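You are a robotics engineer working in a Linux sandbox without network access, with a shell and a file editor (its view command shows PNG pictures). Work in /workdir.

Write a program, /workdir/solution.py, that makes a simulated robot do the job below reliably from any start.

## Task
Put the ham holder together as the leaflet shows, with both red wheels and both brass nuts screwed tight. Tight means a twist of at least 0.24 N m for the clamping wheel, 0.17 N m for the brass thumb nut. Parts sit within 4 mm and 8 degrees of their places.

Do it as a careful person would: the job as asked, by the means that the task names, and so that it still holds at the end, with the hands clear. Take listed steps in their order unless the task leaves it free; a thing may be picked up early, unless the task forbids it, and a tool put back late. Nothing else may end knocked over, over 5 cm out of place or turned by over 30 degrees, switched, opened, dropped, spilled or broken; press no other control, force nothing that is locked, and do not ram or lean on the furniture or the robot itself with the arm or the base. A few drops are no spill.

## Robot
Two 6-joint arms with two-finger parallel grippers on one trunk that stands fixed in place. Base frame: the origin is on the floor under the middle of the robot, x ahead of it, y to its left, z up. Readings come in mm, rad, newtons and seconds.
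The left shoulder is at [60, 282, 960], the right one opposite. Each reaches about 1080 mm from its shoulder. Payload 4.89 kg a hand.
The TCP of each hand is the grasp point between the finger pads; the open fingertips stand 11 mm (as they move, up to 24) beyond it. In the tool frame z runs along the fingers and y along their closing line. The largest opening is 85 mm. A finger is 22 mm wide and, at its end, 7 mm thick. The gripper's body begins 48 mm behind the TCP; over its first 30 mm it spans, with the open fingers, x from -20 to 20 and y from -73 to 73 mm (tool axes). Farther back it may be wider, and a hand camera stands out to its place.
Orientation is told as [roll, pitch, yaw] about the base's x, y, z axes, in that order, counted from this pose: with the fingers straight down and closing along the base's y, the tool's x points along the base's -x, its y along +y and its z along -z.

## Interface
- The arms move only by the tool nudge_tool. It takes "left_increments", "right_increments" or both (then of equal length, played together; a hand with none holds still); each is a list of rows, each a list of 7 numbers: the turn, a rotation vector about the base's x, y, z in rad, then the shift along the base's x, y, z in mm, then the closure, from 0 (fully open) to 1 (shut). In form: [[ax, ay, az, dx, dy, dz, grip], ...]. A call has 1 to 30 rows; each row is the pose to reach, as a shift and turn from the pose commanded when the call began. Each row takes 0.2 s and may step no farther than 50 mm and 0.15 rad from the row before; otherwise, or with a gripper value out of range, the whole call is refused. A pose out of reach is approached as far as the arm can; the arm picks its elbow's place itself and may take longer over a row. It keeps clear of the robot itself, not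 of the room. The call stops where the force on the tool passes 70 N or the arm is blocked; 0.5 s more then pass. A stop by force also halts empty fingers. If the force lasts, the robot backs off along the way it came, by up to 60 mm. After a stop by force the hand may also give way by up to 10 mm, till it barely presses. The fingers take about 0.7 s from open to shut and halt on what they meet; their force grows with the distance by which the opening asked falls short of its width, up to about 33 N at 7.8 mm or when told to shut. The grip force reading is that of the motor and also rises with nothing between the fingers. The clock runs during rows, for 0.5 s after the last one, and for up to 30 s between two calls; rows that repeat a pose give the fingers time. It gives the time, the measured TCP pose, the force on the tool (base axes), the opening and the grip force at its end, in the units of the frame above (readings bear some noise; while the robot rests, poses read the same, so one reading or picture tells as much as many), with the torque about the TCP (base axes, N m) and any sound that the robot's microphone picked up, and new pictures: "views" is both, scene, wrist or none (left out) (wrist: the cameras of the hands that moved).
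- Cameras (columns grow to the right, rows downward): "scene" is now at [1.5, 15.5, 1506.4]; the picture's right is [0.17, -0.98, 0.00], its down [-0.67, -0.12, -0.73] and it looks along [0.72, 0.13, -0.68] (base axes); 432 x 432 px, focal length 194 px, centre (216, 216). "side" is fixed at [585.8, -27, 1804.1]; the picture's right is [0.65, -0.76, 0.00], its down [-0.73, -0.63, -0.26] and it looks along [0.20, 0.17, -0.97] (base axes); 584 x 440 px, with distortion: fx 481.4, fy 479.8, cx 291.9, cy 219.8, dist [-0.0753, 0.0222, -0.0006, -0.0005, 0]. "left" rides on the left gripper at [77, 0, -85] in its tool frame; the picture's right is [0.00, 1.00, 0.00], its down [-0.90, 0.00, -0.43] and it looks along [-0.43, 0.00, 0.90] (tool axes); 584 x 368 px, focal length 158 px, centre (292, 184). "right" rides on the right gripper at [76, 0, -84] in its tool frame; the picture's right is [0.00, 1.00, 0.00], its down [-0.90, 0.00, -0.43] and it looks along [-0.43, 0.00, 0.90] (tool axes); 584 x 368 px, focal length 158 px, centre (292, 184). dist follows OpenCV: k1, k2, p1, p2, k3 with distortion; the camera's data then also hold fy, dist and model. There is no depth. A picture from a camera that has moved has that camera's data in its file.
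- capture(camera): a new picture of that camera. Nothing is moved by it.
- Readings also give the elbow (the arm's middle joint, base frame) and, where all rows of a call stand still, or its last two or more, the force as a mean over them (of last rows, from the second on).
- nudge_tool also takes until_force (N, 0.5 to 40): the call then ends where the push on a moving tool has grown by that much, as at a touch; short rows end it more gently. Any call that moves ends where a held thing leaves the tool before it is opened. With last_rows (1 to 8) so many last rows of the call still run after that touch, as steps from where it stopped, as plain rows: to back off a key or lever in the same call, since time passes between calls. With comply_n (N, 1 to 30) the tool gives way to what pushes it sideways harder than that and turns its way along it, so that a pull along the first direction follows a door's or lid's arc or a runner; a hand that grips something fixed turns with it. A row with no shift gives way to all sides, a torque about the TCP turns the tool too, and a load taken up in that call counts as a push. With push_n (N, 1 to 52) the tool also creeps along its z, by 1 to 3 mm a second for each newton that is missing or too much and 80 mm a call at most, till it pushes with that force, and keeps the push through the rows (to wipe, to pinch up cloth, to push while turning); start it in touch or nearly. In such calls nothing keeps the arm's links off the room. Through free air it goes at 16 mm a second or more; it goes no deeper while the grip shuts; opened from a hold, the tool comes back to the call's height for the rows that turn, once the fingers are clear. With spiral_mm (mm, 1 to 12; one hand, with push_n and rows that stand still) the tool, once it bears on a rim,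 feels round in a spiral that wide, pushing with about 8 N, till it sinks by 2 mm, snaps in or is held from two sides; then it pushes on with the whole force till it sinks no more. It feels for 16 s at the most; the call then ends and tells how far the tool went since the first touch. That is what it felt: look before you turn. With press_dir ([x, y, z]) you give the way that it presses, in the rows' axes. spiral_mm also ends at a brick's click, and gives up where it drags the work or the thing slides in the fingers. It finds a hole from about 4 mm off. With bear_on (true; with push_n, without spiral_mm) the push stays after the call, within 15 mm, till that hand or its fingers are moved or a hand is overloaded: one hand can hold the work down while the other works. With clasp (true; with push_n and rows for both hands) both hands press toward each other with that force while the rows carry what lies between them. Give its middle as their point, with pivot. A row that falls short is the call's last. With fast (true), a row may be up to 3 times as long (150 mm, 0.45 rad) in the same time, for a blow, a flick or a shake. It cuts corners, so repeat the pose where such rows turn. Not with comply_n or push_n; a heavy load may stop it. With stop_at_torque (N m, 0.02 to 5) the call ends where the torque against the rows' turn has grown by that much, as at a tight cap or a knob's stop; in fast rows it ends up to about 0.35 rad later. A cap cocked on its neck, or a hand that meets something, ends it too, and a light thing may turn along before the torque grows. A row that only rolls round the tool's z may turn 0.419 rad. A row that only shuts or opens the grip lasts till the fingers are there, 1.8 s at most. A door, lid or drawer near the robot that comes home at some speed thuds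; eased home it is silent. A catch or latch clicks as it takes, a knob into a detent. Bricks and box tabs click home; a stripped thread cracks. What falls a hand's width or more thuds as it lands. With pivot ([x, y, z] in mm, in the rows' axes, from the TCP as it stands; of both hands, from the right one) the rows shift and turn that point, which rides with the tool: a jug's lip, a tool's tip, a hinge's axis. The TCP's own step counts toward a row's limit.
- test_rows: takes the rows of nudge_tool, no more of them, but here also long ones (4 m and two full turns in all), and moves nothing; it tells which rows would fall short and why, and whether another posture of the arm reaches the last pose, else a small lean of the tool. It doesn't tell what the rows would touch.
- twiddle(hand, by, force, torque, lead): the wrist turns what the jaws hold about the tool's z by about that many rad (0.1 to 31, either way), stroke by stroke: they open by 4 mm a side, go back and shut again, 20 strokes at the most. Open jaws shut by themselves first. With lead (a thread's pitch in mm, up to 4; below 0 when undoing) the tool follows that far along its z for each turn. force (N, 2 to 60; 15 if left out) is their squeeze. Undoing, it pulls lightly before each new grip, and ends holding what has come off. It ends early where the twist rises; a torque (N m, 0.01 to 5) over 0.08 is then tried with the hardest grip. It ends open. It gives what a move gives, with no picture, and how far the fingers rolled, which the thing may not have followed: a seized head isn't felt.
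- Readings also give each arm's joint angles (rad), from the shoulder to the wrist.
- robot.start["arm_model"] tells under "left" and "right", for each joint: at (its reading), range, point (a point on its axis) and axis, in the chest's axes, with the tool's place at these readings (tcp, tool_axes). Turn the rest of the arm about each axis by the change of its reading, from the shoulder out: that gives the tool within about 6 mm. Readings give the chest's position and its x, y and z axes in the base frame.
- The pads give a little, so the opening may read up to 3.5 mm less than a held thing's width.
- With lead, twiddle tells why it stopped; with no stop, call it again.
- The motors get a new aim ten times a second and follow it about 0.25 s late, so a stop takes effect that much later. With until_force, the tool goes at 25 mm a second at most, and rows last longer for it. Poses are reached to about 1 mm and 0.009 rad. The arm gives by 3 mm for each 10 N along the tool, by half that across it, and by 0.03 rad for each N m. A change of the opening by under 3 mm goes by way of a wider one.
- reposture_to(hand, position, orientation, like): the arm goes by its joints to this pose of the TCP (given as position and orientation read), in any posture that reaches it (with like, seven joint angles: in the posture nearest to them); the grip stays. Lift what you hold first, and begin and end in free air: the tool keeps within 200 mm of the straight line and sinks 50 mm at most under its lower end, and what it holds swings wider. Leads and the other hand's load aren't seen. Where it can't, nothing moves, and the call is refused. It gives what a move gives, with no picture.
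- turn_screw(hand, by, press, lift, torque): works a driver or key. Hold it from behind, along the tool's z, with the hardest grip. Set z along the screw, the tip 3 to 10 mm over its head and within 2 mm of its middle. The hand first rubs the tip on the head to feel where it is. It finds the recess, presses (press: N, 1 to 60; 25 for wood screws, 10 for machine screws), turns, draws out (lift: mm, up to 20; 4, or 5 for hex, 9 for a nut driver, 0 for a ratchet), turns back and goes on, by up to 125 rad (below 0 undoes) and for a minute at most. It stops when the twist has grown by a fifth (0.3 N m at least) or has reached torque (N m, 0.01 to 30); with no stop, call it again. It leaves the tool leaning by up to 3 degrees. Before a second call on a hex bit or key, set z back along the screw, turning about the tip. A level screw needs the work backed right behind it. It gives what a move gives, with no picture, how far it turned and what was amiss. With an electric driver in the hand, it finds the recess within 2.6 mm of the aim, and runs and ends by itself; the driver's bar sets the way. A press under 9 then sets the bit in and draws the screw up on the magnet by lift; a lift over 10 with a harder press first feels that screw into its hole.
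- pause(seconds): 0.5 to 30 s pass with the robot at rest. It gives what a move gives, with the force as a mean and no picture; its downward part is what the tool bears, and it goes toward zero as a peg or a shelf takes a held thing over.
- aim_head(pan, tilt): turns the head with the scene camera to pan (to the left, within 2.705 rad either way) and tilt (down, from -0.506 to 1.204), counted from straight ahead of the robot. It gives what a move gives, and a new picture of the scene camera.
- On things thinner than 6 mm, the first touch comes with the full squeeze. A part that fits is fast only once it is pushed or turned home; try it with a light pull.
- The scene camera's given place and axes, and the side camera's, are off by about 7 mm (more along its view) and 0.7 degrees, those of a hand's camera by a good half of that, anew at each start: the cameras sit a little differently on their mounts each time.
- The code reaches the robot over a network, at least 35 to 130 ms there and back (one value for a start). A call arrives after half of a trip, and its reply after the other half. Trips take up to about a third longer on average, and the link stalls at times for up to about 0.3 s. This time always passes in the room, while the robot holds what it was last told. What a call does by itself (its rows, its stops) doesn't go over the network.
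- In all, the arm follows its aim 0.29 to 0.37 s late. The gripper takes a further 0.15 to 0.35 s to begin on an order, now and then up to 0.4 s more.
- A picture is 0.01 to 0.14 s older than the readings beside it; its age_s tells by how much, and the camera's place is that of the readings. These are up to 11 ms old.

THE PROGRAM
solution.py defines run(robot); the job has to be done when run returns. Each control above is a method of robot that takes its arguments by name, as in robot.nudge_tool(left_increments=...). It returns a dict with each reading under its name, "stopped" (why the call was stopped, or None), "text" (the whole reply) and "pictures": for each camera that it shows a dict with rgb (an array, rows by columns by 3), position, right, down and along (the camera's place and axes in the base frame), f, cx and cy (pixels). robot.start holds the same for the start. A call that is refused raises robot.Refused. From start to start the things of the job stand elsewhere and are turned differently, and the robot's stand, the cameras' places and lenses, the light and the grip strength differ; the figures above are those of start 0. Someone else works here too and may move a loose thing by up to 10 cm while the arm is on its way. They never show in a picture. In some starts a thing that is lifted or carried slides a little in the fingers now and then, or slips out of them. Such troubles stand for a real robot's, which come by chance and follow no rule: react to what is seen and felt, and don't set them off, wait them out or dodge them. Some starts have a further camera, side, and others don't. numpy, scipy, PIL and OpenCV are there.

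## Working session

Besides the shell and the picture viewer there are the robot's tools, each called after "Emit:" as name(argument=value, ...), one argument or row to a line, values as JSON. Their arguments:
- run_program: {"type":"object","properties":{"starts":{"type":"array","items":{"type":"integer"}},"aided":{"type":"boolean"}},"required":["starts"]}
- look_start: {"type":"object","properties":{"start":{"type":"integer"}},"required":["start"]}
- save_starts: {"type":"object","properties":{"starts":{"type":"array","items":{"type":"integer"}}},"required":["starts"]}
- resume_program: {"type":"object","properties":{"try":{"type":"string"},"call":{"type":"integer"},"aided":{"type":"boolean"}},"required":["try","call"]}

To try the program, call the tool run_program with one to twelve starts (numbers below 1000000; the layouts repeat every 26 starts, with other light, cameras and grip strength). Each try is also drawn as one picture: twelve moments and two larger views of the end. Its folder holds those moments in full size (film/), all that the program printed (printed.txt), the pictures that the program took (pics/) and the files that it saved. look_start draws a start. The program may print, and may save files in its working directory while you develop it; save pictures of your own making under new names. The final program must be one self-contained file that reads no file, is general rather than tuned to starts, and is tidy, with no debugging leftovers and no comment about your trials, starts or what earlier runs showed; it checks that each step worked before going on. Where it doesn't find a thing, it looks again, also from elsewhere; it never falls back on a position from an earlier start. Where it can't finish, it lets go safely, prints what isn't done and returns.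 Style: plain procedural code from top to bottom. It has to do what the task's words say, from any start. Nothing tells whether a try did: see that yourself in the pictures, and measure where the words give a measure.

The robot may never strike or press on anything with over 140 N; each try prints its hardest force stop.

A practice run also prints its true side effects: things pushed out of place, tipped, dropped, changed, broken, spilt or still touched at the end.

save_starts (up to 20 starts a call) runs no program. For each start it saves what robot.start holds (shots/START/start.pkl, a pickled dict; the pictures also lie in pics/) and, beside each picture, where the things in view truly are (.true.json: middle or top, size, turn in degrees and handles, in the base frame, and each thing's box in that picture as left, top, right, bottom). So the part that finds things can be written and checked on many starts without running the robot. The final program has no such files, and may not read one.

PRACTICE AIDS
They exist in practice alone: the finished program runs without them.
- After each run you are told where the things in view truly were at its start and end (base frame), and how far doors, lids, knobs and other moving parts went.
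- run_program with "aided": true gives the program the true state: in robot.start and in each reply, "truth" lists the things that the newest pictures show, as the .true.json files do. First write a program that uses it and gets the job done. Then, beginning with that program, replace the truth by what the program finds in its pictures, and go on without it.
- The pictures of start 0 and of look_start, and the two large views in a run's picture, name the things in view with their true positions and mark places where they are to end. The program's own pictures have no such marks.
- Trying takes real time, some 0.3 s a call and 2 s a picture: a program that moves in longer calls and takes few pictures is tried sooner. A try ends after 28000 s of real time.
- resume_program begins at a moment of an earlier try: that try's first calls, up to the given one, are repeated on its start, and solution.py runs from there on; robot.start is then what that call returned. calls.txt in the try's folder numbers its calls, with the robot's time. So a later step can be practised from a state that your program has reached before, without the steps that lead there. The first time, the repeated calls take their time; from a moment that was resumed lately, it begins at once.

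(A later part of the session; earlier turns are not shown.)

```bash
cd /workdir && cat src/d_motion.py src/e_grasps.py
```

```text
# ---------------------------------------------------------------- the arms

class Trouble(Exception):
    """A step went wrong; the message says how."""


SIDE = {"left": 1, "right": -1}
SHOULDER = {hand: np.array([60.0, 420.0 * side, 960.0]) for hand, side in SIDE.items()}
ARM_SPAN, WRIST_OFFSET, WRIST_LINK, HAND_LENGTH, FULL_GAP = 817.0, 133.0, 100.0, 242.0, 85.3


def reading(hand, name):
    return np.array(state["readings"][f"{hand}_{name}"], float)


def hand_pose(hand):
    T = pose(reading(hand, "position"))
    T[:3, :3] = Rotation.from_euler("xyz", reading(hand, "orientation")).as_matrix()
    return T


def load_of(hand):
    return next((own for own in things.values() if own["hand"] == hand), None)


def command(control, **arguments):
    reply = getattr(state["robot"], control)(**arguments)
    state["readings"].update(reply)
    for own in things.values():
        if own["hand"]:
            own["T"] = hand_pose(own["hand"]) @ own["in_hand"]
            if "left the tool" in (reply["stopped"] or "") or reading(own["hand"], "finger_gap") < own["gap"] - 4:
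                own.update(hand=None, astray=True, T=flat(*own["T"][:2, 3], state["table"], yaw_of(own["T"])))
                raise Trouble("it has slipped out of the fingers")
    return reply


def felt(hand):
    """The force and torque on a hand at rest."""
    command("pause", seconds=0.5)
    return np.r_[reading(hand, "ft_force"), reading(hand, "torque")]


def look(hand):
    picture = state["robot"].capture(camera=hand)["pictures"][hand]
    return make_view(hand, picture, float(reading(hand, "finger_gap")))


def raised(T, height):
    return pose((0, 0, height)) @ T


def way(corners, step):
    """Poses along a path. The yaw is never taken the short way round, where the wrist has its stop."""
    coordinates = [np.r_[T[:3, 3], turn_of(flat(0, 0, 0, -yaw_of(T)) @ T)[:2], yaw_of(T)] for T in corners]
    poses = []
    for a, b in zip(coordinates, coordinates[1:]):
        n = int(max(length(b[:3] - a[:3]) / step, length(b[3:] - a[3:]) / 0.125)) + 1
        poses += [flat(*c[:3], c[5]) @ pose(turn=(c[3], c[4], 0)) for c in np.linspace(a, b, n + 1)[1:]]
    return poses


def follow(hand, poses, **options):
    """Take a hand through poses; returns why it stopped, or None."""
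    while poses:
        here, batch, poses = hand_pose(hand), poses[:28], poses[28:]
        if length(batch[0][:3, 3] - here[:3, 3]) > 49 or length(turn_of(batch[0] @ inv(here))) > 0.148:
            return "it fell short"
        rows = [[*turn_of(T @ inv(here)).tolist(), *(T - here)[:3, 3].tolist(), state["grip"][hand]]
                for T in batch]
        stopped = command("nudge_tool", **{f"{hand}_increments": rows}, **options)["stopped"]
        if stopped:
            return stopped
    return None


def move(hand, *corners, step=40, **options):
    """Move a hand along straight lines."""
    return follow(hand, way([hand_pose(hand), *corners], step), **options)


def set_opening(hand, opening):
    """Open or shut the fingers; returns the gap they come to."""
    state["grip"][hand] = float(np.clip(1 - opening / FULL_GAP, 0, 1))
    command("nudge_tool", **{f"{hand}_increments": [[0.0] * 6 + [state["grip"][hand]]] * 2})
    return float(reading(hand, "finger_gap"))


def home_in(hand, goal, tolerance=0.55):
    """Correct the hand till it, or the underside of what it holds, stands at goal.

    The arm moves in steps of about a millimetre and half a degree, which sets the tolerance.
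    """
    load = load_of(hand)
    point = load["in_hand"][:3, 3] if load else np.zeros(3)
    for _ in range(5):
        here = hand_pose(hand)
        error = moved(goal, point) - moved(here, point)
        if abs(turn_of(goal @ inv(here))).max() > 0.007:
            move(hand, goal, step=10)
        elif abs(error * (1, 1, 0.6)).max() > tolerance:
            move(hand, pose(error) @ here, step=10)
        else:
            return


# ---------------------------------------------------------------- reach and room

def arm_at(hand, H):
    """For a pose of the hand: the joints from wrist to shoulder, the reach to spare and the wrist's roll."""
    shoulder, wrist = SHOULDER[hand], moved(H, [0, 0, HAND_LENGTH])
    x, y, _ = wrist - shoulder
    heading = np.arctan2(y, x) + SIDE[hand] * np.arcsin(min(1, WRIST_OFFSET / np.hypot(x, y)))
    across = np.array([-np.sin(heading), np.cos(heading), 0])
    link = unit(np.cross(across, H[:3, 2]))
    housing = wrist - WRIST_LINK * link
    forearm = housing + SIDE[hand] * WRIST_OFFSET * across
    roll = np.arctan2(-H[:3, 1] @ link, H[:3, 0] @ link)
    return [wrist, housing, forearm, shoulder], ARM_SPAN - length(forearm - shoulder), roll


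def spare_reach(hand, H):
    """How much farther the arm could stretch at this pose; below 0 it is not to be used."""
    _, spare, roll = arm_at(hand, H)
    wound_up = abs(roll) > 2.9 or abs(yaw_of(H)) > 3.08 or abs(roll - yaw_of(H)) > 2
    return -100.0 if wound_up else spare - 4


def spare_upright(x, y, z):
    """The same for the left hand, upright, at many points at once."""
    shoulder = SHOULDER["left"]
    level = np.sqrt(ARM_SPAN ** 2 - (z + HAND_LENGTH - shoulder[2]) ** 2)
    return np.hypot(level + WRIST_LINK, WRIST_OFFSET) - np.hypot(x - shoulder[0], y - shoulder[1]) - 4


def drawn_in(hand, H):
    """The pose, drawn toward the shoulder as far as is needed to reach it."""
    for _ in range(3):
        joints, spare, _ = arm_at(hand, H)
        H = pose(unit((joints[3] - joints[2]) * (1, 1, 0)) * max(0, 6 - spare)) @ H
    return H


def obstacles(*without):
    clouds = [moved(own["T"], SHAPES[own["kind"]]["cloud"]) for own in things.values()
              if not own["hand"] and not any(own is other for other in without)]
    return np.vstack(clouds + [state["leaflet"]])


def lowest_of(T, model):
    return moved(T, model["corners"])[:, 2].min()


def distance_to(T, model, cloud, limit=30.0):
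    """The distance from a model at pose T to a cloud of points, up to limit."""
    local = moved(inv(T), cloud[cloud[:, 2] > lowest_of(T, model) - limit])
    near = ((local > model["corners"].min(0) - limit) & (local < model["corners"].max(0) + limit)).all(1)
    if not near.any():
        return limit
    return min(limit, *(-depth_in(planes, local[near]).max() for planes in model["planes"]))


def room(hand, H, gap, cloud):
    """The least distance from the hand and its arm to a cloud of points; below 0 they meet."""
    model = hand_model(round(gap))
    if lowest_of(H, model) < state["table"] - 1:
        return -1.0
    least = distance_to(H, model, cloud)
    joints = arm_at(hand, H)[0]
    for a, b in zip(joints, joints[1:]):
        lowest = min(a[2], b[2]) - 55
        high = cloud[cloud[:, 2] > lowest - 30] - a
        share = np.clip(high @ (b - a) / length(b - a) ** 2, 0, 1)
        least = min(least, lowest - state["table"], length(high - share[:, None] * (b - a)).min(initial=99) - 55)
    return least


def free_way(hand, goal, gap):
    """The corners of the lowest way to goal that keeps clear of everything: up, across and down."""
    load, cloud, start = load_of(hand), obstacles(), hand_pose(hand)

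    def room_at(H):
        if not load:
            return room(hand, H, gap, cloud)
        T, model = H @ load["in_hand"], SHAPES[load["kind"]]
        return min(room(hand, H, gap, cloud), distance_to(T, model, cloud), lowest_of(T, model) - state["table"])

    tight = min(3, room_at(start) - 1.5, room_at(goal) - 1.5)
    for margin, rise in product((12 if load else 22, 6), range(0, 300, 9)):
        z = max(start[2, 3], goal[2, 3]) + rise
        up, across = (drawn_in(hand, raised(T, z - T[2, 3])) for T in (start, goal))
        legs = ((up, across, margin), (start, up, tight), (across, goal, tight))
        if all(room_at(H) > least for a, b, least in legs for H in way([a, b], 12)):
            return [b for a, b in ((start, up), (up, across)) if abs(a - b).max() > 1e-3] + [goal]
    raise Trouble("there is no free way for the hand")


def travel(hand, goal, opening=None):
    corners = free_way(hand, goal, max(float(reading(hand, "finger_gap")), opening or 0))
    if opening is not None:
        state["grip"][hand] = 1 - opening / FULL_GAP
    stopped = move(hand, *corners, step=30 if load_of(hand) else 45)
    if stopped or length((hand_pose(hand) - goal)[:3, 3]) > 15:
        raise Trouble(f"the {hand} hand did not get through: {stopped}")


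def park(hand):
    place = flat(540, 430 if hand == "left" else -300, state["table"] + 280)
    if length((hand_pose(hand) - place)[:3, 3]) > 20:
        travel(hand, place)


# ---------------------------------------------------------------- ways to hold the parts

def grasp(x, y, z, yaw, width, tilt=0.0, twist=0.0, lean=0.0, slack=9.0, back=45.0, cost=0.0):
    """A grasp with the fingertips at (x, y, z) of a part, closing across yaw.

    tilt turns the hand about its closing line and lean about the line across that. With twist the
    hand comes in askew and the part swings round as the fingers shut. slack is the room left on
    either side of the part and back the distance from which the hand goes in.
    """
    hold = flat(x, y, z + 11 * np.sin(abs(tilt)), yaw) @ pose(turn=(lean, tilt, 0)) \
        @ flat(0, 0, tip_reach(width))
    take = flat(x, y, 0, twist) @ flat(-x, -y, 0) @ hold
    opening = FULL_GAP if twist else width + 2 * slack
    return dict(hold=hold, take=take, width=width, opening=opening, twist=twist, back=flat(0, 0, back),
                cost=cost + 12 * abs(tilt) + 60 * abs(twist))


def both_ways(x, y, z, yaw, width, tilts=(0,), **more):
    return [grasp(x, y, z, yaw + turn, width, np.radians(tilt), **more) for turn in (0, np.pi) for tilt in tilts]


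def all_round(z, width, tilts=(0,), **more):
    return [g for yaw in np.arange(12) * np.pi / 12 for g in both_ways(0, 0, z, yaw, width, tilts, **more)]


ACROSS, TILTS = np.pi / 2, (0, -15, 15, -30, 30, 45)
DISH_GRASPS = [grasp(59.8 * np.cos(a), 59.8 * np.sin(a), 8, a + side * ACROSS, 4, lean=side * 0.49, slack=4.5, back=35)
               for a in np.arange(18) * np.pi / 9 for side in (1, -1)]

# For putting a part in its place:
FITTING_GRASPS = {
    "dish": DISH_GRASPS,
    "cradle": both_ways(0, 0, -0.3, ACROSS, 40, slack=7, back=35),
    "wheel": all_round(5, 34, slack=7, back=35),
    "nut": all_round(5, 24.2, slack=7, back=32),
    "dowel": all_round(19, 12, back=32),
    "post": [grasp(-5, 0, 80, np.pi, 40, back=50), grasp(-5, 0, 80, 0, 40, back=50, cost=2)],
    "arm": [grasp(-17, 0, 3, np.pi, 40), grasp(-17, 0, 3, 0, 40, cost=2)],
    "saddle": both_ways(0, 0, 2.5, ACROSS, 28),
    "bar": both_ways(0, 0, 7, ACROSS, 28, back=35),
}

# For moving it to another spot on the table:
SHIFTING_GRASPS = {
    "dish": DISH_GRASPS,
    "cradle": both_ways(0, 0, -0.3, ACROSS, 40, slack=7, back=35)
    + [g for y in (-38, 38) for g in both_ways(0, y, 0.5, ACROSS, 40, TILTS, back=55, cost=15)],
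    "wheel": all_round(4, 34, (0, 20, 40), slack=6),
    "nut": all_round(3, 24.2, (0, 20, 40), slack=6),
    "dowel": all_round(19, 12, (0, 20, 40)),
    "post": both_ways(0, 0, 86, 0, 40, TILTS, back=55)
    + [grasp(end * 22, 0, 50, (1 - end) * ACROSS, 40, tilt, twist, back=60, cost=10)
       for end in (1, -1) for tilt in (0.8, 1.0) for twist in np.arange(-9, 10) * 0.11],
    "arm": both_ways(-17, 0, 3, 0, 40, TILTS) + both_ways(15, 0, 3, 0, 40, TILTS, cost=8)
    + [g for y in (-36, 36) for g in both_ways(-50, y, 3, ACROSS, 32, TILTS, back=70, cost=8)],
    "saddle": [g for y in (-45, 0, 45) for g in both_ways(0, y, 2.5, ACROSS, 28, TILTS, cost=abs(y) / 5)],
    "bar": both_ways(0, 0, 5, ACROSS, 28, TILTS)
    + [g for y in (-30, 30) for g in both_ways(0, y, 2, ACROSS, 28, TILTS, cost=8)],
}


# ---------------------------------------------------------------- the leaflet's steps

def step(name, on, place, entry, rests=0.0, pitch=None, torque=None):
    """The part name goes to a place on the part on.

    entry is the height over that place at which it meets its first pin. A threaded part rests
    on its thread at about the height rests, and is then screwed down to torque.
    """
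    return dict(name=name, on=on, place=flat(*place), entry=entry, rests=rests, pitch=pitch, torque=torque)


WHEEL, NUT = dict(rests=7.5, pitch=1.25, torque=0.24), dict(rests=6.0, pitch=1.0, torque=0.17)
STEPS = [
    step("dish", "board", (BOSS_X, 0, 24), 21),
    step("cradle", "board", (BOSS_X, 0, 27), 18),
    step("wheel 1", "board", (BOSS_X, 0, 31), 14, **WHEEL),
    step("post", "board", (POST_X, 0, 24), 145),
    step("dowel", "post", (-HOLE_X, 0, 94), 16),
    step("arm", "board", (POST_X, 0, 134), 35),
    step("wheel 2", "board", (POST_X + HOLE_X, 0, 154), 15, **WHEEL),
    step("saddle", "arm", (ARM_STUD_X, 0, 20), 44),
    step("bar", "arm", (ARM_STUD_X, 0, 46), 18),
    step("nut 1", "arm", (ARM_STUD_X, -ARM_STUD_Y, 51), 13, **NUT),
    step("nut 2", "arm", (ARM_STUD_X, ARM_STUD_Y, 51), 13, **NUT),
]


def place_of(job):
    return things[job["on"]]["T"] @ job["place"]


# ---------------------------------------------------------------- choosing grasps and places

def grasp_room(hand, H, chosen, cloud):
    """The room for the hand at a grasp and on its way in; below 0 if it is out of reach."""
    back = H @ chosen["back"]
    if spare_reach(hand, H) < 0 or spare_reach(hand, back) < 0:
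        return -1.0
    least = 30.0
    for T, gap in ((H, chosen["opening"]), (H, chosen["width"]), (back, chosen["opening"])):
        least = min(least, room(hand, T, gap, cloud)) if least > 0 else least
    return least


def usable_grasps(hand, own, T, grasps, cloud):
    """The grasps that a hand can take of a part at T, with their costs, the best first."""
    model = SHAPES[own["kind"]]
    itself, found = moved(T, model["cloud"]), []
    for chosen in grasps:
        H = T @ chosen["take"]
        around = grasp_room(hand, H, chosen, cloud)
        if around > 2.5 and (model["hollow"] or distance_to(H, hand_model(round(chosen["opening"])), itself) > 2):
            found.append((chosen["cost"] + abs(yaw_of(H)) - min(around, 12) - min(spare_reach(hand, H), 20) / 4,
                          chosen))
    return sorted(found, key=lambda f: f[0])


def plan_fitting(own, T, job):
    """The best grasp of a part at T for putting it in its place and its turn there, or None."""
    cloud, goal = obstacles(own), place_of(job)
    turns = np.arange(0, 2 * np.pi - 0.1, max(SHAPES[own["kind"]]["period"], np.pi / 6))
    plans = []
    for cost, chosen in usable_grasps("left", own, T, FITTING_GRASPS[own["kind"]], cloud)[:6]:
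        for turn in turns:
            H = goal @ flat(0, 0, 0, turn) @ chosen["hold"]
            spare = spare_reach("left", raised(H, job["entry"] + 8))
            around = grasp_room("left", H, chosen, cloud) if spare > 0 else -1
            if around > 1:
                plans.append((cost + abs(yaw_of(H)) - min(around, 6) - min(spare, 20) / 4, chosen, turn))
    return min(plans, key=lambda p: p[0])[1:] if plans else None


def free_places(own):
    """Poses on the table with room for a part: cost, lack of reach for the left hand and pose, the best first."""
    space, model = free_space(own), SHAPES[own["kind"]]
    spots = MAP[::6, ::6][space[::6, ::6] > 25]
    lack = np.maximum(0, 15 - spare_upright(spots[:, 0], spots[:, 1], state["table"] + model["height"] + 70))
    places = []
    for turn in np.arange(-6, 6) * np.pi / 6:
        T = flat(0, 0, state["table"], yaw_of(own["T"]) + turn)
        outline = moved(T, model["cloud"][::len(model["cloud"]) // 150 + 1])
        around = at_map(space, spots[:, None] + outline).min(1)
        cost = 0.5 * lack + 0.03 * length((spots - own["T"][:3, 3])[:, :2]) + 2 * abs(turn) \
            - 0.5 * np.minimum(around, 45)
        places += [(cost[k], lack[k], pose(spots[k]) @ T) for k in np.flatnonzero((around > 14) & (lack < 150))]
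    return sorted(places, key=lambda p: p[0])


def plan_shift(own, job):
    """The hand, grasp and place that best bring a part to where it can be taken for fitting."""
    cloud, places = obstacles(own), free_places(own)
    best, suits = (np.inf, None), {}
    for hand in HANDS:
        for cost, chosen in usable_grasps(hand, own, own["T"], SHIFTING_GRASPS[own["kind"]], cloud)[:8]:
            for k, (place_cost, lack, T) in enumerate(places):
                if cost + place_cost >= best[0] or len(suits) > 40:
                    break
                if grasp_room(hand, T @ chosen["hold"], chosen, cloud) > 6:
                    if not lack and k not in suits:
                        suits[k] = plan_fitting(own, T, job) is not None
                    if lack or suits[k]:
                        best = (cost + place_cost, (hand, chosen, T))
    if best[1] is None:
        raise Trouble("neither hand can get at it")
    return best[1]


def plan_put_down(own):
    """The best place on the table for a part that a hand holds."""
    cloud = obstacles()
    for _, _, T in free_places(own):
        if grasp_room(own["hand"], T @ inv(own["in_hand"]), own["grasp"], cloud) > 6:
            return T
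    raise Trouble("there is no room to set it down")


# ---------------------------------------------------------------- choosing where the board goes

STUD_TO_MIDDLE, FOOT_SPREAD = 125.0, 170.0      # from the boss to the centre of friction, and the spread of that
HIGH_POINTS = np.array([(135, 0, 290), (165, 0, 215), (90, -60, 250), (90, 60, 250)])      # of the TCP, on the board


def trailed(slide, shift):
    """Where the board (x and y of its boss, yaw) comes as its boss is drawn by shift: it swings in behind."""
    yaw = slide[..., 2]
    swing = (np.sin(yaw) * shift[..., 0] - np.cos(yaw) * shift[..., 1]) * STUD_TO_MIDDLE
    return slide + np.concatenate([shift, swing[..., None] / (FOOT_SPREAD ** 2 + STUD_TO_MIDDLE ** 2)], -1)


def on_slid_board(slide, points):
    x, y, yaw = np.moveaxis(slide, -1, 0)[..., None]
    u, v = points[:, 0] - BOSS_X, points[:, 1]
    return np.stack([x + u * np.cos(yaw) - v * np.sin(yaw), y + u * np.sin(yaw) + v * np.cos(yaw)], -1)


def slide_of(board):
    return np.array([*moved(board["T"], [BOSS_X, 0, 0])[:2], yaw_of(board["T"])])


def spare_over_board(slide):
    """The least reach that the left arm has to spare for the work on the board's far end."""
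    x, y = np.moveaxis(on_slid_board(slide, HIGH_POINTS), -1, 0)
    return spare_upright(x, y, state["table"] + HIGH_POINTS[:, 2]).min(-1)


def plan_slide():
    """The first leg of the best way of two legs to draw the board into reach; None if it may as well stay."""
    start, space = slide_of(things["board"]), free_space(*assembly())
    sides = np.linspace(-1, 1, 25)
    outline = np.array([(200 * a, 75 * b) for s in sides for a, b in ((s, 1), (s, -1), (1, s), (-1, s))])
    legs = np.array(list(product(np.arange(-120, 31, 15.0), np.arange(-50, 226, 25.0))))
    ways = np.array([(a, b) for a in legs for b in legs if a.any() or not b.any()])
    slide, tightest = np.tile(start, (len(ways), 1)), np.full(len(ways), 99.0)
    at_start = at_map(space, on_slid_board(start, outline))
    for leg in np.repeat([0, 1], 8):
        slide = trailed(slide, ways[:, leg] / 8)
        around = at_map(space, on_slid_board(slide, outline))
        tightest = np.minimum(tightest, (around - np.minimum(at_start - 3, 14)).min(1))
    cost = 0.04 * length(ways).sum(1) - np.minimum(spare_over_board(slide), 12) - 0.25 * np.minimum(around.min(1), 45) \
        - 4 * np.minimum(tightest, 0) + 100 * np.maximum(0, abs(slide[:, 2] - start[2]) - 0.3)
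    stay = cost[~ways.any((1, 2))][0]
    return ways[cost.argmin(), 0] if cost.min() < stay - 4 else None
```

```bash
cd /workdir && cat src/f_steps.py src/g_run.py; cat xc.py
```

```text
# ---------------------------------------------------------------- taking and putting down

IN_FINGERS = (3, 0.3, 3, 0.003, 0.1, 0.005)      # freedom of a held part, in the hand's frame
STEADY = (1, 0.3, 1e-3, 1e-5, 1e-5, 0.002)       # the same, if it has neither sunk nor swung


def confirm(own, view):
    """Fit a loose part to a close view, and make sure that it is about where it was."""
    before = own["T"]
    quality = fit([own], [view], freedom_of(own))
    trace("  seen", quality, (own["T"] - before)[:3, 3], colour_share(own, [view]))
    if quality < 0.5 or length((own["T"] - before)[:3, 3]) > 8:
        own["T"] = before
        raise Trouble("it is not where it was")
    if own["kind"] == "post":
        seen = own["T"]
        own["T"] = seen @ flat(0, 0, 0, np.pi)
        other = fit([own], [view], spans=(1.5,))
        trace("  flipped", other)
        if other > quality + 0.03:
            raise Trouble("its holes lie the other way round")
        own["T"] = seen
    review([view])


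def take(hand, own, chosen):
    """Grasp a part where a last look shows it to be."""
    travel(hand, own["T"] @ chosen["take"] @ chosen["back"], chosen["opening"])
    confirm(own, look(hand))
    goal = own["T"] @ chosen["take"]
    if room(hand, goal, chosen["opening"], obstacles(own)) < 0.5:
        raise Trouble("something is in the way of the fingers")
    home_in(hand, goal @ chosen["back"], 1.2)
    if move(hand, goal, step=8, until_force=5):
        raise Trouble("the fingers met something")
    home_in(hand, goal, 0.7)
    gap = set_opening(hand, 0)
    here = hand_pose(hand)
    trace("  gap", gap, reading(hand, "grip_force"), reading(hand, "ft_force"))
    if not -3.5 < gap - chosen["width"] < 3:
        raise Trouble("the fingers did not get it")
    slide = (inv(here) @ goal)[0, 3] * (not chosen["twist"])
    T = here @ flat(slide, 0, 0) @ inv(chosen["hold"])
    own["T"] = before = flat(T[0, 3], T[1, 3], own["T"][2, 3], yaw_of(T))
    quality = fit([own], [look(hand)], freedom_of(own), spans=(6, 4, 2.5, 1.5) if chosen["twist"] else (3, 2, 1.5))
    trace("  in fingers", quality, (own["T"] - before)[:3, 3], np.degrees(yaw_of(own["T"] @ inv(before))))
    if quality < 0.45:
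        raise Trouble("it does not sit in the fingers as it should")
    own.update(hand=hand, in_hand=inv(here) @ own["T"], gap=gap, grasp=chosen, quality=quality)


def check_hold(own, view):
    """Find how a part sits in the fingers now; returns how far any of it has moved in them."""
    before, here = own["T"], hand_pose(own["hand"])
    corners = SHAPES[own["kind"]]["corners"]
    steady_quality = fit([own], [view], STEADY, flat(*here[:3, 3], yaw_of(here)), spans=(2.5, 1.5))
    steady, own["T"] = own["T"], before
    quality = fit([own], [view], IN_FINGERS, here, spans=(4, 2.5, 1.5, 1.5))
    if max(quality, steady_quality) < 0.8 * own["quality"]:
        fits = [(quality + 0.05, own["T"])]
        for x, z, swing in product((-5, 0, 5), (0, -6), (-0.2, 0, 0.2)):
            own["T"] = here @ pose((x, 0, z), (0, swing, 0)) @ inv(here) @ before
            fits.append((fit([own], [view], IN_FINGERS, here, spans=(6, 4, 2.5, 1.5)), own["T"]))
        quality, own["T"] = max(fits, key=lambda f: f[0])
    apart = length(moved(own["T"], corners) - moved(steady, corners)).max()
    trace("  hold", steady_quality, (inv(here) @ steady @ inv(before) @ here)[:2, 3], "free", quality, apart, (inv(here) @ own["T"] @ inv(before) @ here)[:3, 3], np.degrees(turn_of(inv(here) @ own["T"] @ inv(before) @ here))[1], reading(own["hand"], "finger_gap"))
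    if apart < 2.2 or quality < max(steady_quality + 0.1, 0.85 * own["quality"]):
        own["T"] = steady
    own["in_hand"] = inv(here) @ own["T"]
    if max(quality, steady_quality) < 0.35:
        raise Trouble("it cannot be made out in the fingers")
    return length(moved(own["T"], corners) - moved(before, corners)).max()


def can_swing(own):
    """Whether a part is so long that a light touch at its end turns it in the fingers."""
    return SHAPES[own["kind"]]["radius"] > 25


def holding_at(own, T):
    """The pose of the hand that has the part it holds at T."""
    return T @ inv(own["in_hand"])


def let_go(own):
    """Open the fingers and draw them back; returns a view from there."""
    hand, own["hand"] = own["hand"], None
    set_opening(hand, own["grasp"]["opening"])
    move(hand, drawn_in(hand, hand_pose(hand) @ own["grasp"]["back"]), step=15)
    return look(hand)


def put_down(own, T):
    """Set a held part on the table."""
    hand = own["hand"]
    travel(hand, holding_at(own, raised(T, 14)))
    view = look(hand)
    check_hold(own, view)
    review([view])
    if distance_to(T, SHAPES[own["kind"]], obstacles()) < 3:
        raise Trouble("its spot on the table is taken")
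    move(hand, holding_at(own, raised(T, 5)), step=5, until_force=4)
    move(hand, holding_at(own, raised(T, -3)), step=1.5, until_force=3)
    trace("  down", (own["T"] - T)[:3, 3])
    own["T"] = flat(*own["T"][:2, 3], T[2, 3], yaw_of(own["T"]))
    confirm(own, let_go(own))


# ---------------------------------------------------------------- seating a part on its pins

def refit_assembly(view, about):
    """Bring the assembly into line with a view, above all near the pose about."""
    T0 = things["board"]["T"]  # dev
    quality = fit(assembly(), [view], (0.5, 0.5, 1e-3, 1e-5, 1e-5, 0.003), pose(about[:3, 3]), (3, 2, 1.5), focus=60)
    trace("  assembly", quality, (things["board"]["T"] @ inv(T0) @ about - about)[:3, 3], np.degrees(yaw_of(things["board"]["T"] @ inv(T0))))
    if quality < 0.5:
        things["board"]["astray"] = True
        raise Trouble("the board is not where it was")


def height_of(own, job):
    return own["T"][2, 3] - place_of(job)[2, 3]


def swung(own, offset, swing):
    """The pose of the hand that has its part shifted by offset and swung about its main pin."""
    axis = moved(own["T"], [HOLE_X * (own["kind"] in ("post", "arm")), 0, 0])
    return flat(*(axis + offset), swing) @ pose(-axis) @ hand_pose("left")


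def work_loose(own, attempt):
    """Free a caught edge: by turns, ease the part up and a little aside, or circle it under a light press."""
    radius, swing = 0.8 + 0.05 * attempt, 0.01 + 0.003 * attempt
    if attempt % 2:
        a = 1.2 * attempt
        aside = swung(own, (radius * np.cos(a), radius * np.sin(a), 3), swing * np.sin(attempt * np.pi / 2))
        move("left", raised(hand_pose("left"), 3), aside, step=5)
    else:
        follow("left", [swung(own, (radius * np.cos(a), radius * np.sin(a), -1.5), swing * np.sin(2 * a))
                        for a in np.arange(1, 13) * np.pi / 6] + [swung(own, (0, 0, -1.5), 0)])


def slide_down(own, job, free):
    """Lower a part along its pins till it bears, giving way to their push."""
    caught = 0
    while caught < 10:
        above, push = height_of(own, job) - job["rests"], felt("left") - free
        trace("  push", above, push)
        give = pose((*np.clip(0.12 * push[:2], -1, 1), 0)) @ hand_pose("left")
        if above > 7:
            if not move("left", raised(give, -min(above - 4.5, 50)), step=3, until_force=7 + caught / 2):
                continue
        else:
            stopped = move("left", raised(give, -above - 4), step=1.2, until_force=5 + caught / 2)
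            trace("  bears", bool(stopped), (own["T"] - place_of(job))[:3, 3])
            if height_of(own, job) - job["rests"] < 1.2 + 0.1 * caught:
                return
        caught += 1
        work_loose(own, caught)
        if caught % 3 == 0 and can_swing(own):
            check_hold(own, look("left"))
    raise Trouble("it sticks on its pin")


def seat(own, job, turn):
    """Put a held part over its pins and lower it till it bears."""
    def aim(height):
        return holding_at(own, place_of(job) @ flat(0, 0, height, turn))

    travel("left", aim(job["entry"] + 10))
    for _ in range(3):
        free, view = felt("left"), look("left")
        check_hold(own, view)
        refit_assembly(view, raised(place_of(job), job["entry"]))
        if job["on"] != "board":
            fit([things[job["on"]]], [view], PLAY, spans=(2.5, 1.5))
        if min(spare_reach("left", aim(h)) for h in (0, job["entry"] + 3)) < -3 or tilt_of(own["in_hand"] @ own["grasp"]["hold"]) > 0.15:
            raise Trouble("it has shifted too far in the fingers")
        home_in("left", aim(job["entry"] + 2.5))
        trace("  hover", (own["T"] - place_of(job))[:3, 3], np.degrees(turn_of(own["T"] @ inv(place_of(job) @ flat(0, 0, 0, turn)))))
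        drop = height_of(own, job) - job["entry"] + 4
        if move("left", raised(hand_pose("left"), -drop), step=1, until_force=3) \
                and height_of(own, job) > job["entry"] - 2.5:
            trace("  blocked", (own["T"] - place_of(job))[:3, 3])
            command("nudge_tool", left_increments=[[0.0] * 6 + [1.0]] * 2, push_n=8, spiral_mm=4, press_dir=[0, 0, -1])
        shift = check_hold(own, look("left")) if can_swing(own) else 0
        trace("  entered", (own["T"] - place_of(job))[:3, 3], shift)
        if height_of(own, job) < job["entry"] - 2 and shift < 3:
            return slide_down(own, job, free)
        move("left", raised(hand_pose("left"), job["entry"] + 8 - height_of(own, job)), step=4)
    raise Trouble("it does not go over its pin")


# ---------------------------------------------------------------- screwing

ROLL_LIMIT, ROLL_STEP = 2.85, 0.41


def wrist_roll():
    return reading("left", "joint angles")[-1]


def roll(by, sink=0.0, rate=ROLL_STEP, **options):
    """Set the fingers, then turn the left hand about its axis; by is counted anticlockwise from above."""
    n, axis, grip = int(abs(by) / rate) + 1, hand_pose("left")[:3, 2], state["grip"]["left"]
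    rows = [[*(axis * by * k / n).tolist(), 0.0, 0.0, float(-sink * k / n), grip] for k in range(n + 1)]
    return command("nudge_tool", left_increments=rows, **options)["stopped"]


def twist_home(job):
    """Turn on in small steps from where a stroke met resistance; returns the twist once it is ample, else None.

    The pads slip over the knurl's ridges and pass on their full torque only as they meet a flat, so a
    weak grip is asked for less with each ridge. The thread is so stiff that the least turn back undoes it.
    """
    slipped = 0
    while wrist_roll() > -ROLL_LIMIT - 0.15:
        roll(-0.03)
        wanted = job["torque"] * max(1.2, 1.7 - 0.012 * slipped)
        twists = [reading("left", "torque")[2]]
        while len(twists) < 3 and np.mean(twists) > 0.9 * wanted:
            twists.append(felt("left")[5])
        trace("  twist", np.array(twists), wanted, wrist_roll(), reading("left", "finger_gap"))
        if np.mean(twists) > wanted:
            return np.mean(twists)
        slipped += twists[0] > 0.5 * job["torque"]
    return None


def screw_down(own, job):
    """Turn a wheel or nut down its thread, stroke by stroke, till it is tight; returns a view from above it."""
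    chosen, lead = own["grasp"], job["pitch"] / (2 * np.pi)
    own.update(hand=None, to_turn=own.get("to_turn", job["rests"] / lead))
    for _ in range(14):
        state["grip"]["left"] = 1 - chosen["opening"] / FULL_GAP
        roll(ROLL_LIMIT - wrist_roll())
        here = hand_pose("left")
        error = moved(place_of(job), [0, 0, max(0, own["to_turn"] * lead) + chosen["hold"][2, 3]]) - here[:3, 3]
        lean = turn_of(flat(0, 0, 0, yaw_of(here)) @ inv(here))
        command("nudge_tool", left_increments=[[*lean.tolist(), *error.tolist(), state["grip"]["left"]]])
        state["grip"]["left"], before = 1.0, wrist_roll()
        last = own["to_turn"] < 2.5
        by = 2.8 if last else min(ROLL_LIMIT + before, own["to_turn"] - 1)
        stopped = roll(-by, min(by, max(0, own["to_turn"])) * lead, 0.1 if last else ROLL_STEP, stop_at_torque=0.14)
        trace("  stroke", own["to_turn"] - before + wrist_roll(), bool(stopped), error, reading("left", "ft_force"), reading("left", "torque"), reading("left", "finger_gap"))
        if abs(reading("left", "finger_gap") - chosen["width"]) > 3.5:
            raise Trouble("it has gone from its thread")
        own["to_turn"] -= before - wrist_roll()
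        own["twist"] = twist_home(job) if stopped else None
        if own["twist"]:
            break
    else:
        raise Trouble("it does not come tight")
    set_opening("left", chosen["opening"])
    move("left", drawn_in("left", hand_pose("left") @ chosen["back"]), step=15)
    roll(-wrist_roll())
    return look("left")


# ---------------------------------------------------------------- sliding the board

def carry_along(before):
    """Move what is fitted to the board as the board has moved from the pose before."""
    board = things["board"]
    for own in assembly():
        if own is not board:
            own["T"] = board["T"] @ inv(before) @ own["T"]


def slide_board():
    """Draw the board by the stud on its boss to where the left hand reaches all of it."""
    board, hold = things["board"], grasp(BOSS_X, 0, 33.5, ACROSS, 8, slack=8, back=35)
    holding = False
    for _ in range(10):
        leg = plan_slide()
        if leg is None:
            break
        if not holding:
            travel("left", board["T"] @ hold["hold"] @ hold["back"], hold["opening"])
            refit_assembly(look("left"), board["T"] @ flat(BOSS_X, 0, STUD_TOP))
            if move("left", board["T"] @ hold["hold"], step=8, until_force=5):
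                raise Trouble("the fingers met something")
            home_in("left", board["T"] @ hold["hold"], 1.2)
            holding = 4 < set_opening("left", 0) < 11
            if not holding:
                raise Trouble("the fingers did not get the board's stud")
        leg = leg * min(1, 90 / length(leg))
        before, slide = board["T"], slide_of(board)
        for _ in range(8):
            slide = trailed(slide, leg / 8)
        T = flat(*slide[:2], before[2, 3], slide[2]) @ flat(-BOSS_X, 0, 0)
        stopped = move("left", T @ hold["hold"], step=12)
        board["T"] = pose((hand_pose("left") - T @ hold["hold"])[:3, 3] * (1, 1, 0)) @ T
        carry_along(before)
        before, view = board["T"], look("left")
        quality = fit([board], [view], (2, 2, 1e-3, 1e-5, 1e-5, 0.1), before @ flat(BOSS_X, 0, 0), (10, 8, 6, 4, 2.5, 1.5))
        carry_along(before)
        trace("  slid", leg, stopped, quality, slide_of(board)[:2] - slide[:2], np.degrees(slide_of(board)[2] - slide[2]), reading("left", "ft_force"), reading("left", "finger_gap"), spare_over_board(slide_of(board)))
        if stopped or quality < 0.5:
            board["astray"] = True
            raise Trouble("the board did not follow")
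        review([view])
    if holding:
        set_opening("left", hold["opening"])
        move("left", hand_pose("left") @ hold["back"], step=15)
        refit_assembly(look("left"), board["T"] @ flat(BOSS_X, 0, STUD_TOP))


# ---------------------------------------------------------------- looking round

SEARCH_ORDER = ("board", "dish", "holder", "arm", "post", "saddle", "cradle", "bar", "wheel 1", "wheel 2",
                "nut 1", "nut 2")
# Hand, x, y, yaw, roll and pitch. The slanted views tell the table's height from the cameras'.
LOOKOUTS = (("right", 760, -260, -0.8, -0.3, 0), ("right", 940, -130, 0, 0, -0.4), ("right", 780, -20, 0.9, 0.3, 0),
            ("left", 780, 120, -0.9, -0.3, 0), ("left", 930, 220, 0, 0, -0.4), ("left", 700, 300, 0.3, 0, 0.2),
            ("left", 930, 500, 0, 0, -0.4), ("left", 780, 620, 0.9, 0.3, 0))


def view_from(hand, H):
    """A view from the pose H, or from above it if there is no room."""
    park("right" if hand == "left" else "left")
    H = drawn_in(hand, H)
    while room(hand, H, FULL_GAP, obstacles()) < 25 and H[2, 3] < state["table"] + 330:
        H = drawn_in(hand, raised(H, 15) @ flat(-6, 0, 0))
    travel(hand, H, FULL_GAP)
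    felt(hand)
    return look(hand)


def views_all_over():
    return [view_from(hand, pose((x, y, NOMINAL_TABLE + 220), (roll, pitch, 0)) @ flat(0, 0, 0, yaw))
            for hand, x, y, yaw, roll, pitch in LOOKOUTS]


def views_over(point):
    """Two views from above a point of the table, by the nearer hand."""
    return [view_from("left" if point[1] > 0 else "right",
                      pose((point[0], point[1] + 45 * side, state["table"] + 190), (0, -0.2, 0))
                      @ flat(0, 0, 0, 0.6 * side)) for side in (1, -1)]


def survey():
    """Look over the whole table, find all parts and calibrate the hand cameras on them."""
    views = views_all_over()
    map_the_table(views)
    for name in SEARCH_ORDER:
        own = thing(name.split()[0], np.eye(4))
        own["T"] = candidates(own, views, flat(0, 0, state["table"]), 1)[0][1]
        things[name] = own
    calibrate(views, (8, 6, 4, 2.5, 1.5))
    for name in SEARCH_ORDER:
        quality = locate(things[name], views, [flat(0, 0, state["table"])])
        things[name]["astray"] = quality < FOUND
        trace(name, quality, things[name]["T"][:2, 3])
    map_the_table(views)
    map_the_leaflet(views)
    things["dowel"] = thing("dowel", raised(things["holder"]["T"], DOWEL_IN_HOLDER))
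    for yaw in (2.2, 0, -2.2):
        H = flat(*things["holder"]["T"][:2, 3], state["table"] + 105, yaw) @ pose((40, 0, 0), (0, -0.2, 0))
        if room("left", H, FULL_GAP, obstacles()) > 25:
            views.append(view_from("left", H))
    calibrate(views, (4, 2.5, 1.5, 1.5))
    things["dowel"]["T"] = raised(things["holder"]["T"], DOWEL_IN_HOLDER)
    things["board"]["fitted"] = True
    trace("calibrated", state["table"], state["correction"]["left"][:3, 3], np.degrees(turn_of(state["correction"]["left"])))


def find_again(own):
    """Look for a thing round where it was, then all over the table."""
    for views in (lambda: views_over(own["T"][:3, 3]), views_all_over):
        own["astray"] = True
        review(views())
        if not own["astray"]:
            return
    raise Trouble(f"the {own['kind']} is nowhere to be seen")


# ---------------------------------------------------------------- the job

def bring_within_reach(own, job):
    """Move a part on the table till the left hand can take it for fitting; returns that grasp and its turn."""
    for _ in range(4):
        plan = plan_fitting(own, own["T"], job)
        if plan:
            park("right")
            return plan
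        hand, chosen, T = plan_shift(own, job)
        trace(" shift", hand, own["T"][:2, 3], T[:2, 3], np.degrees([tilt_of(chosen["take"]), chosen["twist"]]))
        park("right" if hand == "left" else "left")
        take(hand, own, chosen)
        put_down(own, T)
    raise Trouble("it cannot be brought within reach")


def inspect_rod():
    rod = things["board"]["T"] @ flat(POST_X, 0, ROD_TOP)
    park("right")
    travel("left", drawn_in("left", rod @ flat(-5, 0, 45, np.pi)))
    felt("left")
    refit_assembly(look("left"), rod)


def fit_part(job):
    """Fetch a part, put it in its place and see that it is there."""
    own = things[job["name"]]
    chosen, turn = bring_within_reach(own, job)
    take("left", own, chosen)
    seat(own, job, turn)
    view = screw_down(own, job) if job["pitch"] else let_go(own)
    goal = own["T"] = place_of(job) @ flat(0, 0, 0, turn)
    refit_assembly(view, goal)
    goal = own["T"] = place_of(job) @ flat(0, 0, 0, turn)
    quality = fit([own], [view], freedom_of(own), spans=(4, 2.5, 1.5, 1.5))
    trace("  placed", quality, (own["T"] - goal)[:3, 3], np.degrees(yaw_of(own["T"] @ inv(goal))))
    if quality < 0.4 or length((own["T"] - goal)[:3, 3]) > 3.5 or abs(yaw_of(own["T"] @ inv(goal))) > 0.12:
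        raise Trouble("it is not in its place")
    own["fitted"] = True


def free_the_hands(job):
    """Set down what a hand still holds, open the fingers and lift them clear."""
    for hand in HANDS:
        own = load_of(hand)
        if own:
            if length((own["T"] - place_of(job))[:2, 3]) < 15 and height_of(own, job) < job["entry"] + 8:
                move(hand, raised(hand_pose(hand), job["entry"] + 10 - height_of(own, job)), step=3, until_force=15)
            put_down(own, plan_put_down(own))
        elif reading(hand, "position")[2] < state["table"] + 260:
            if state["grip"][hand] == 1:
                set_opening(hand, reading(hand, "finger_gap") + 12)
            move(hand, drawn_in(hand, hand_pose(hand) @ flat(0, 0, 40)), step=8, until_force=10)


def do_step(job):
    """Work at a step of the leaflet till it is done; after a trouble, free the hands and look again."""
    own, troubled = things[job["name"]], False
    for _ in range(8):
        trace(job["name"])
        try:
            if troubled:
                free_the_hands(job)
                own["astray"] = True
            for other in things.values():
                if other["astray"]:
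                    find_again(other)
            if job["name"] == "wheel 1":
                slide_board()
            if job["name"] == "post":
                inspect_rod()
            return fit_part(job)
        except Trouble as trouble:
            print(f"{job['name']}: {trouble}")
            trace(f"TROUBLE {job['name']}: {trouble}")
            troubled = True
    raise Trouble(f"the {job['name']} could not be fitted")


def begin(robot):
    state.update(robot=robot, readings=dict(robot.start), grip={hand: 0.0 for hand in HANDS}, blue={},
                 table=NOMINAL_TABLE, correction={hand: np.eye(4) for hand in HANDS}, leaflet=np.zeros((0, 3)))
    state["mount"] = {hand: inv(hand_pose(hand)) @ camera_pose(robot.start["pictures"][hand]) for hand in HANDS}
    things.clear()
```

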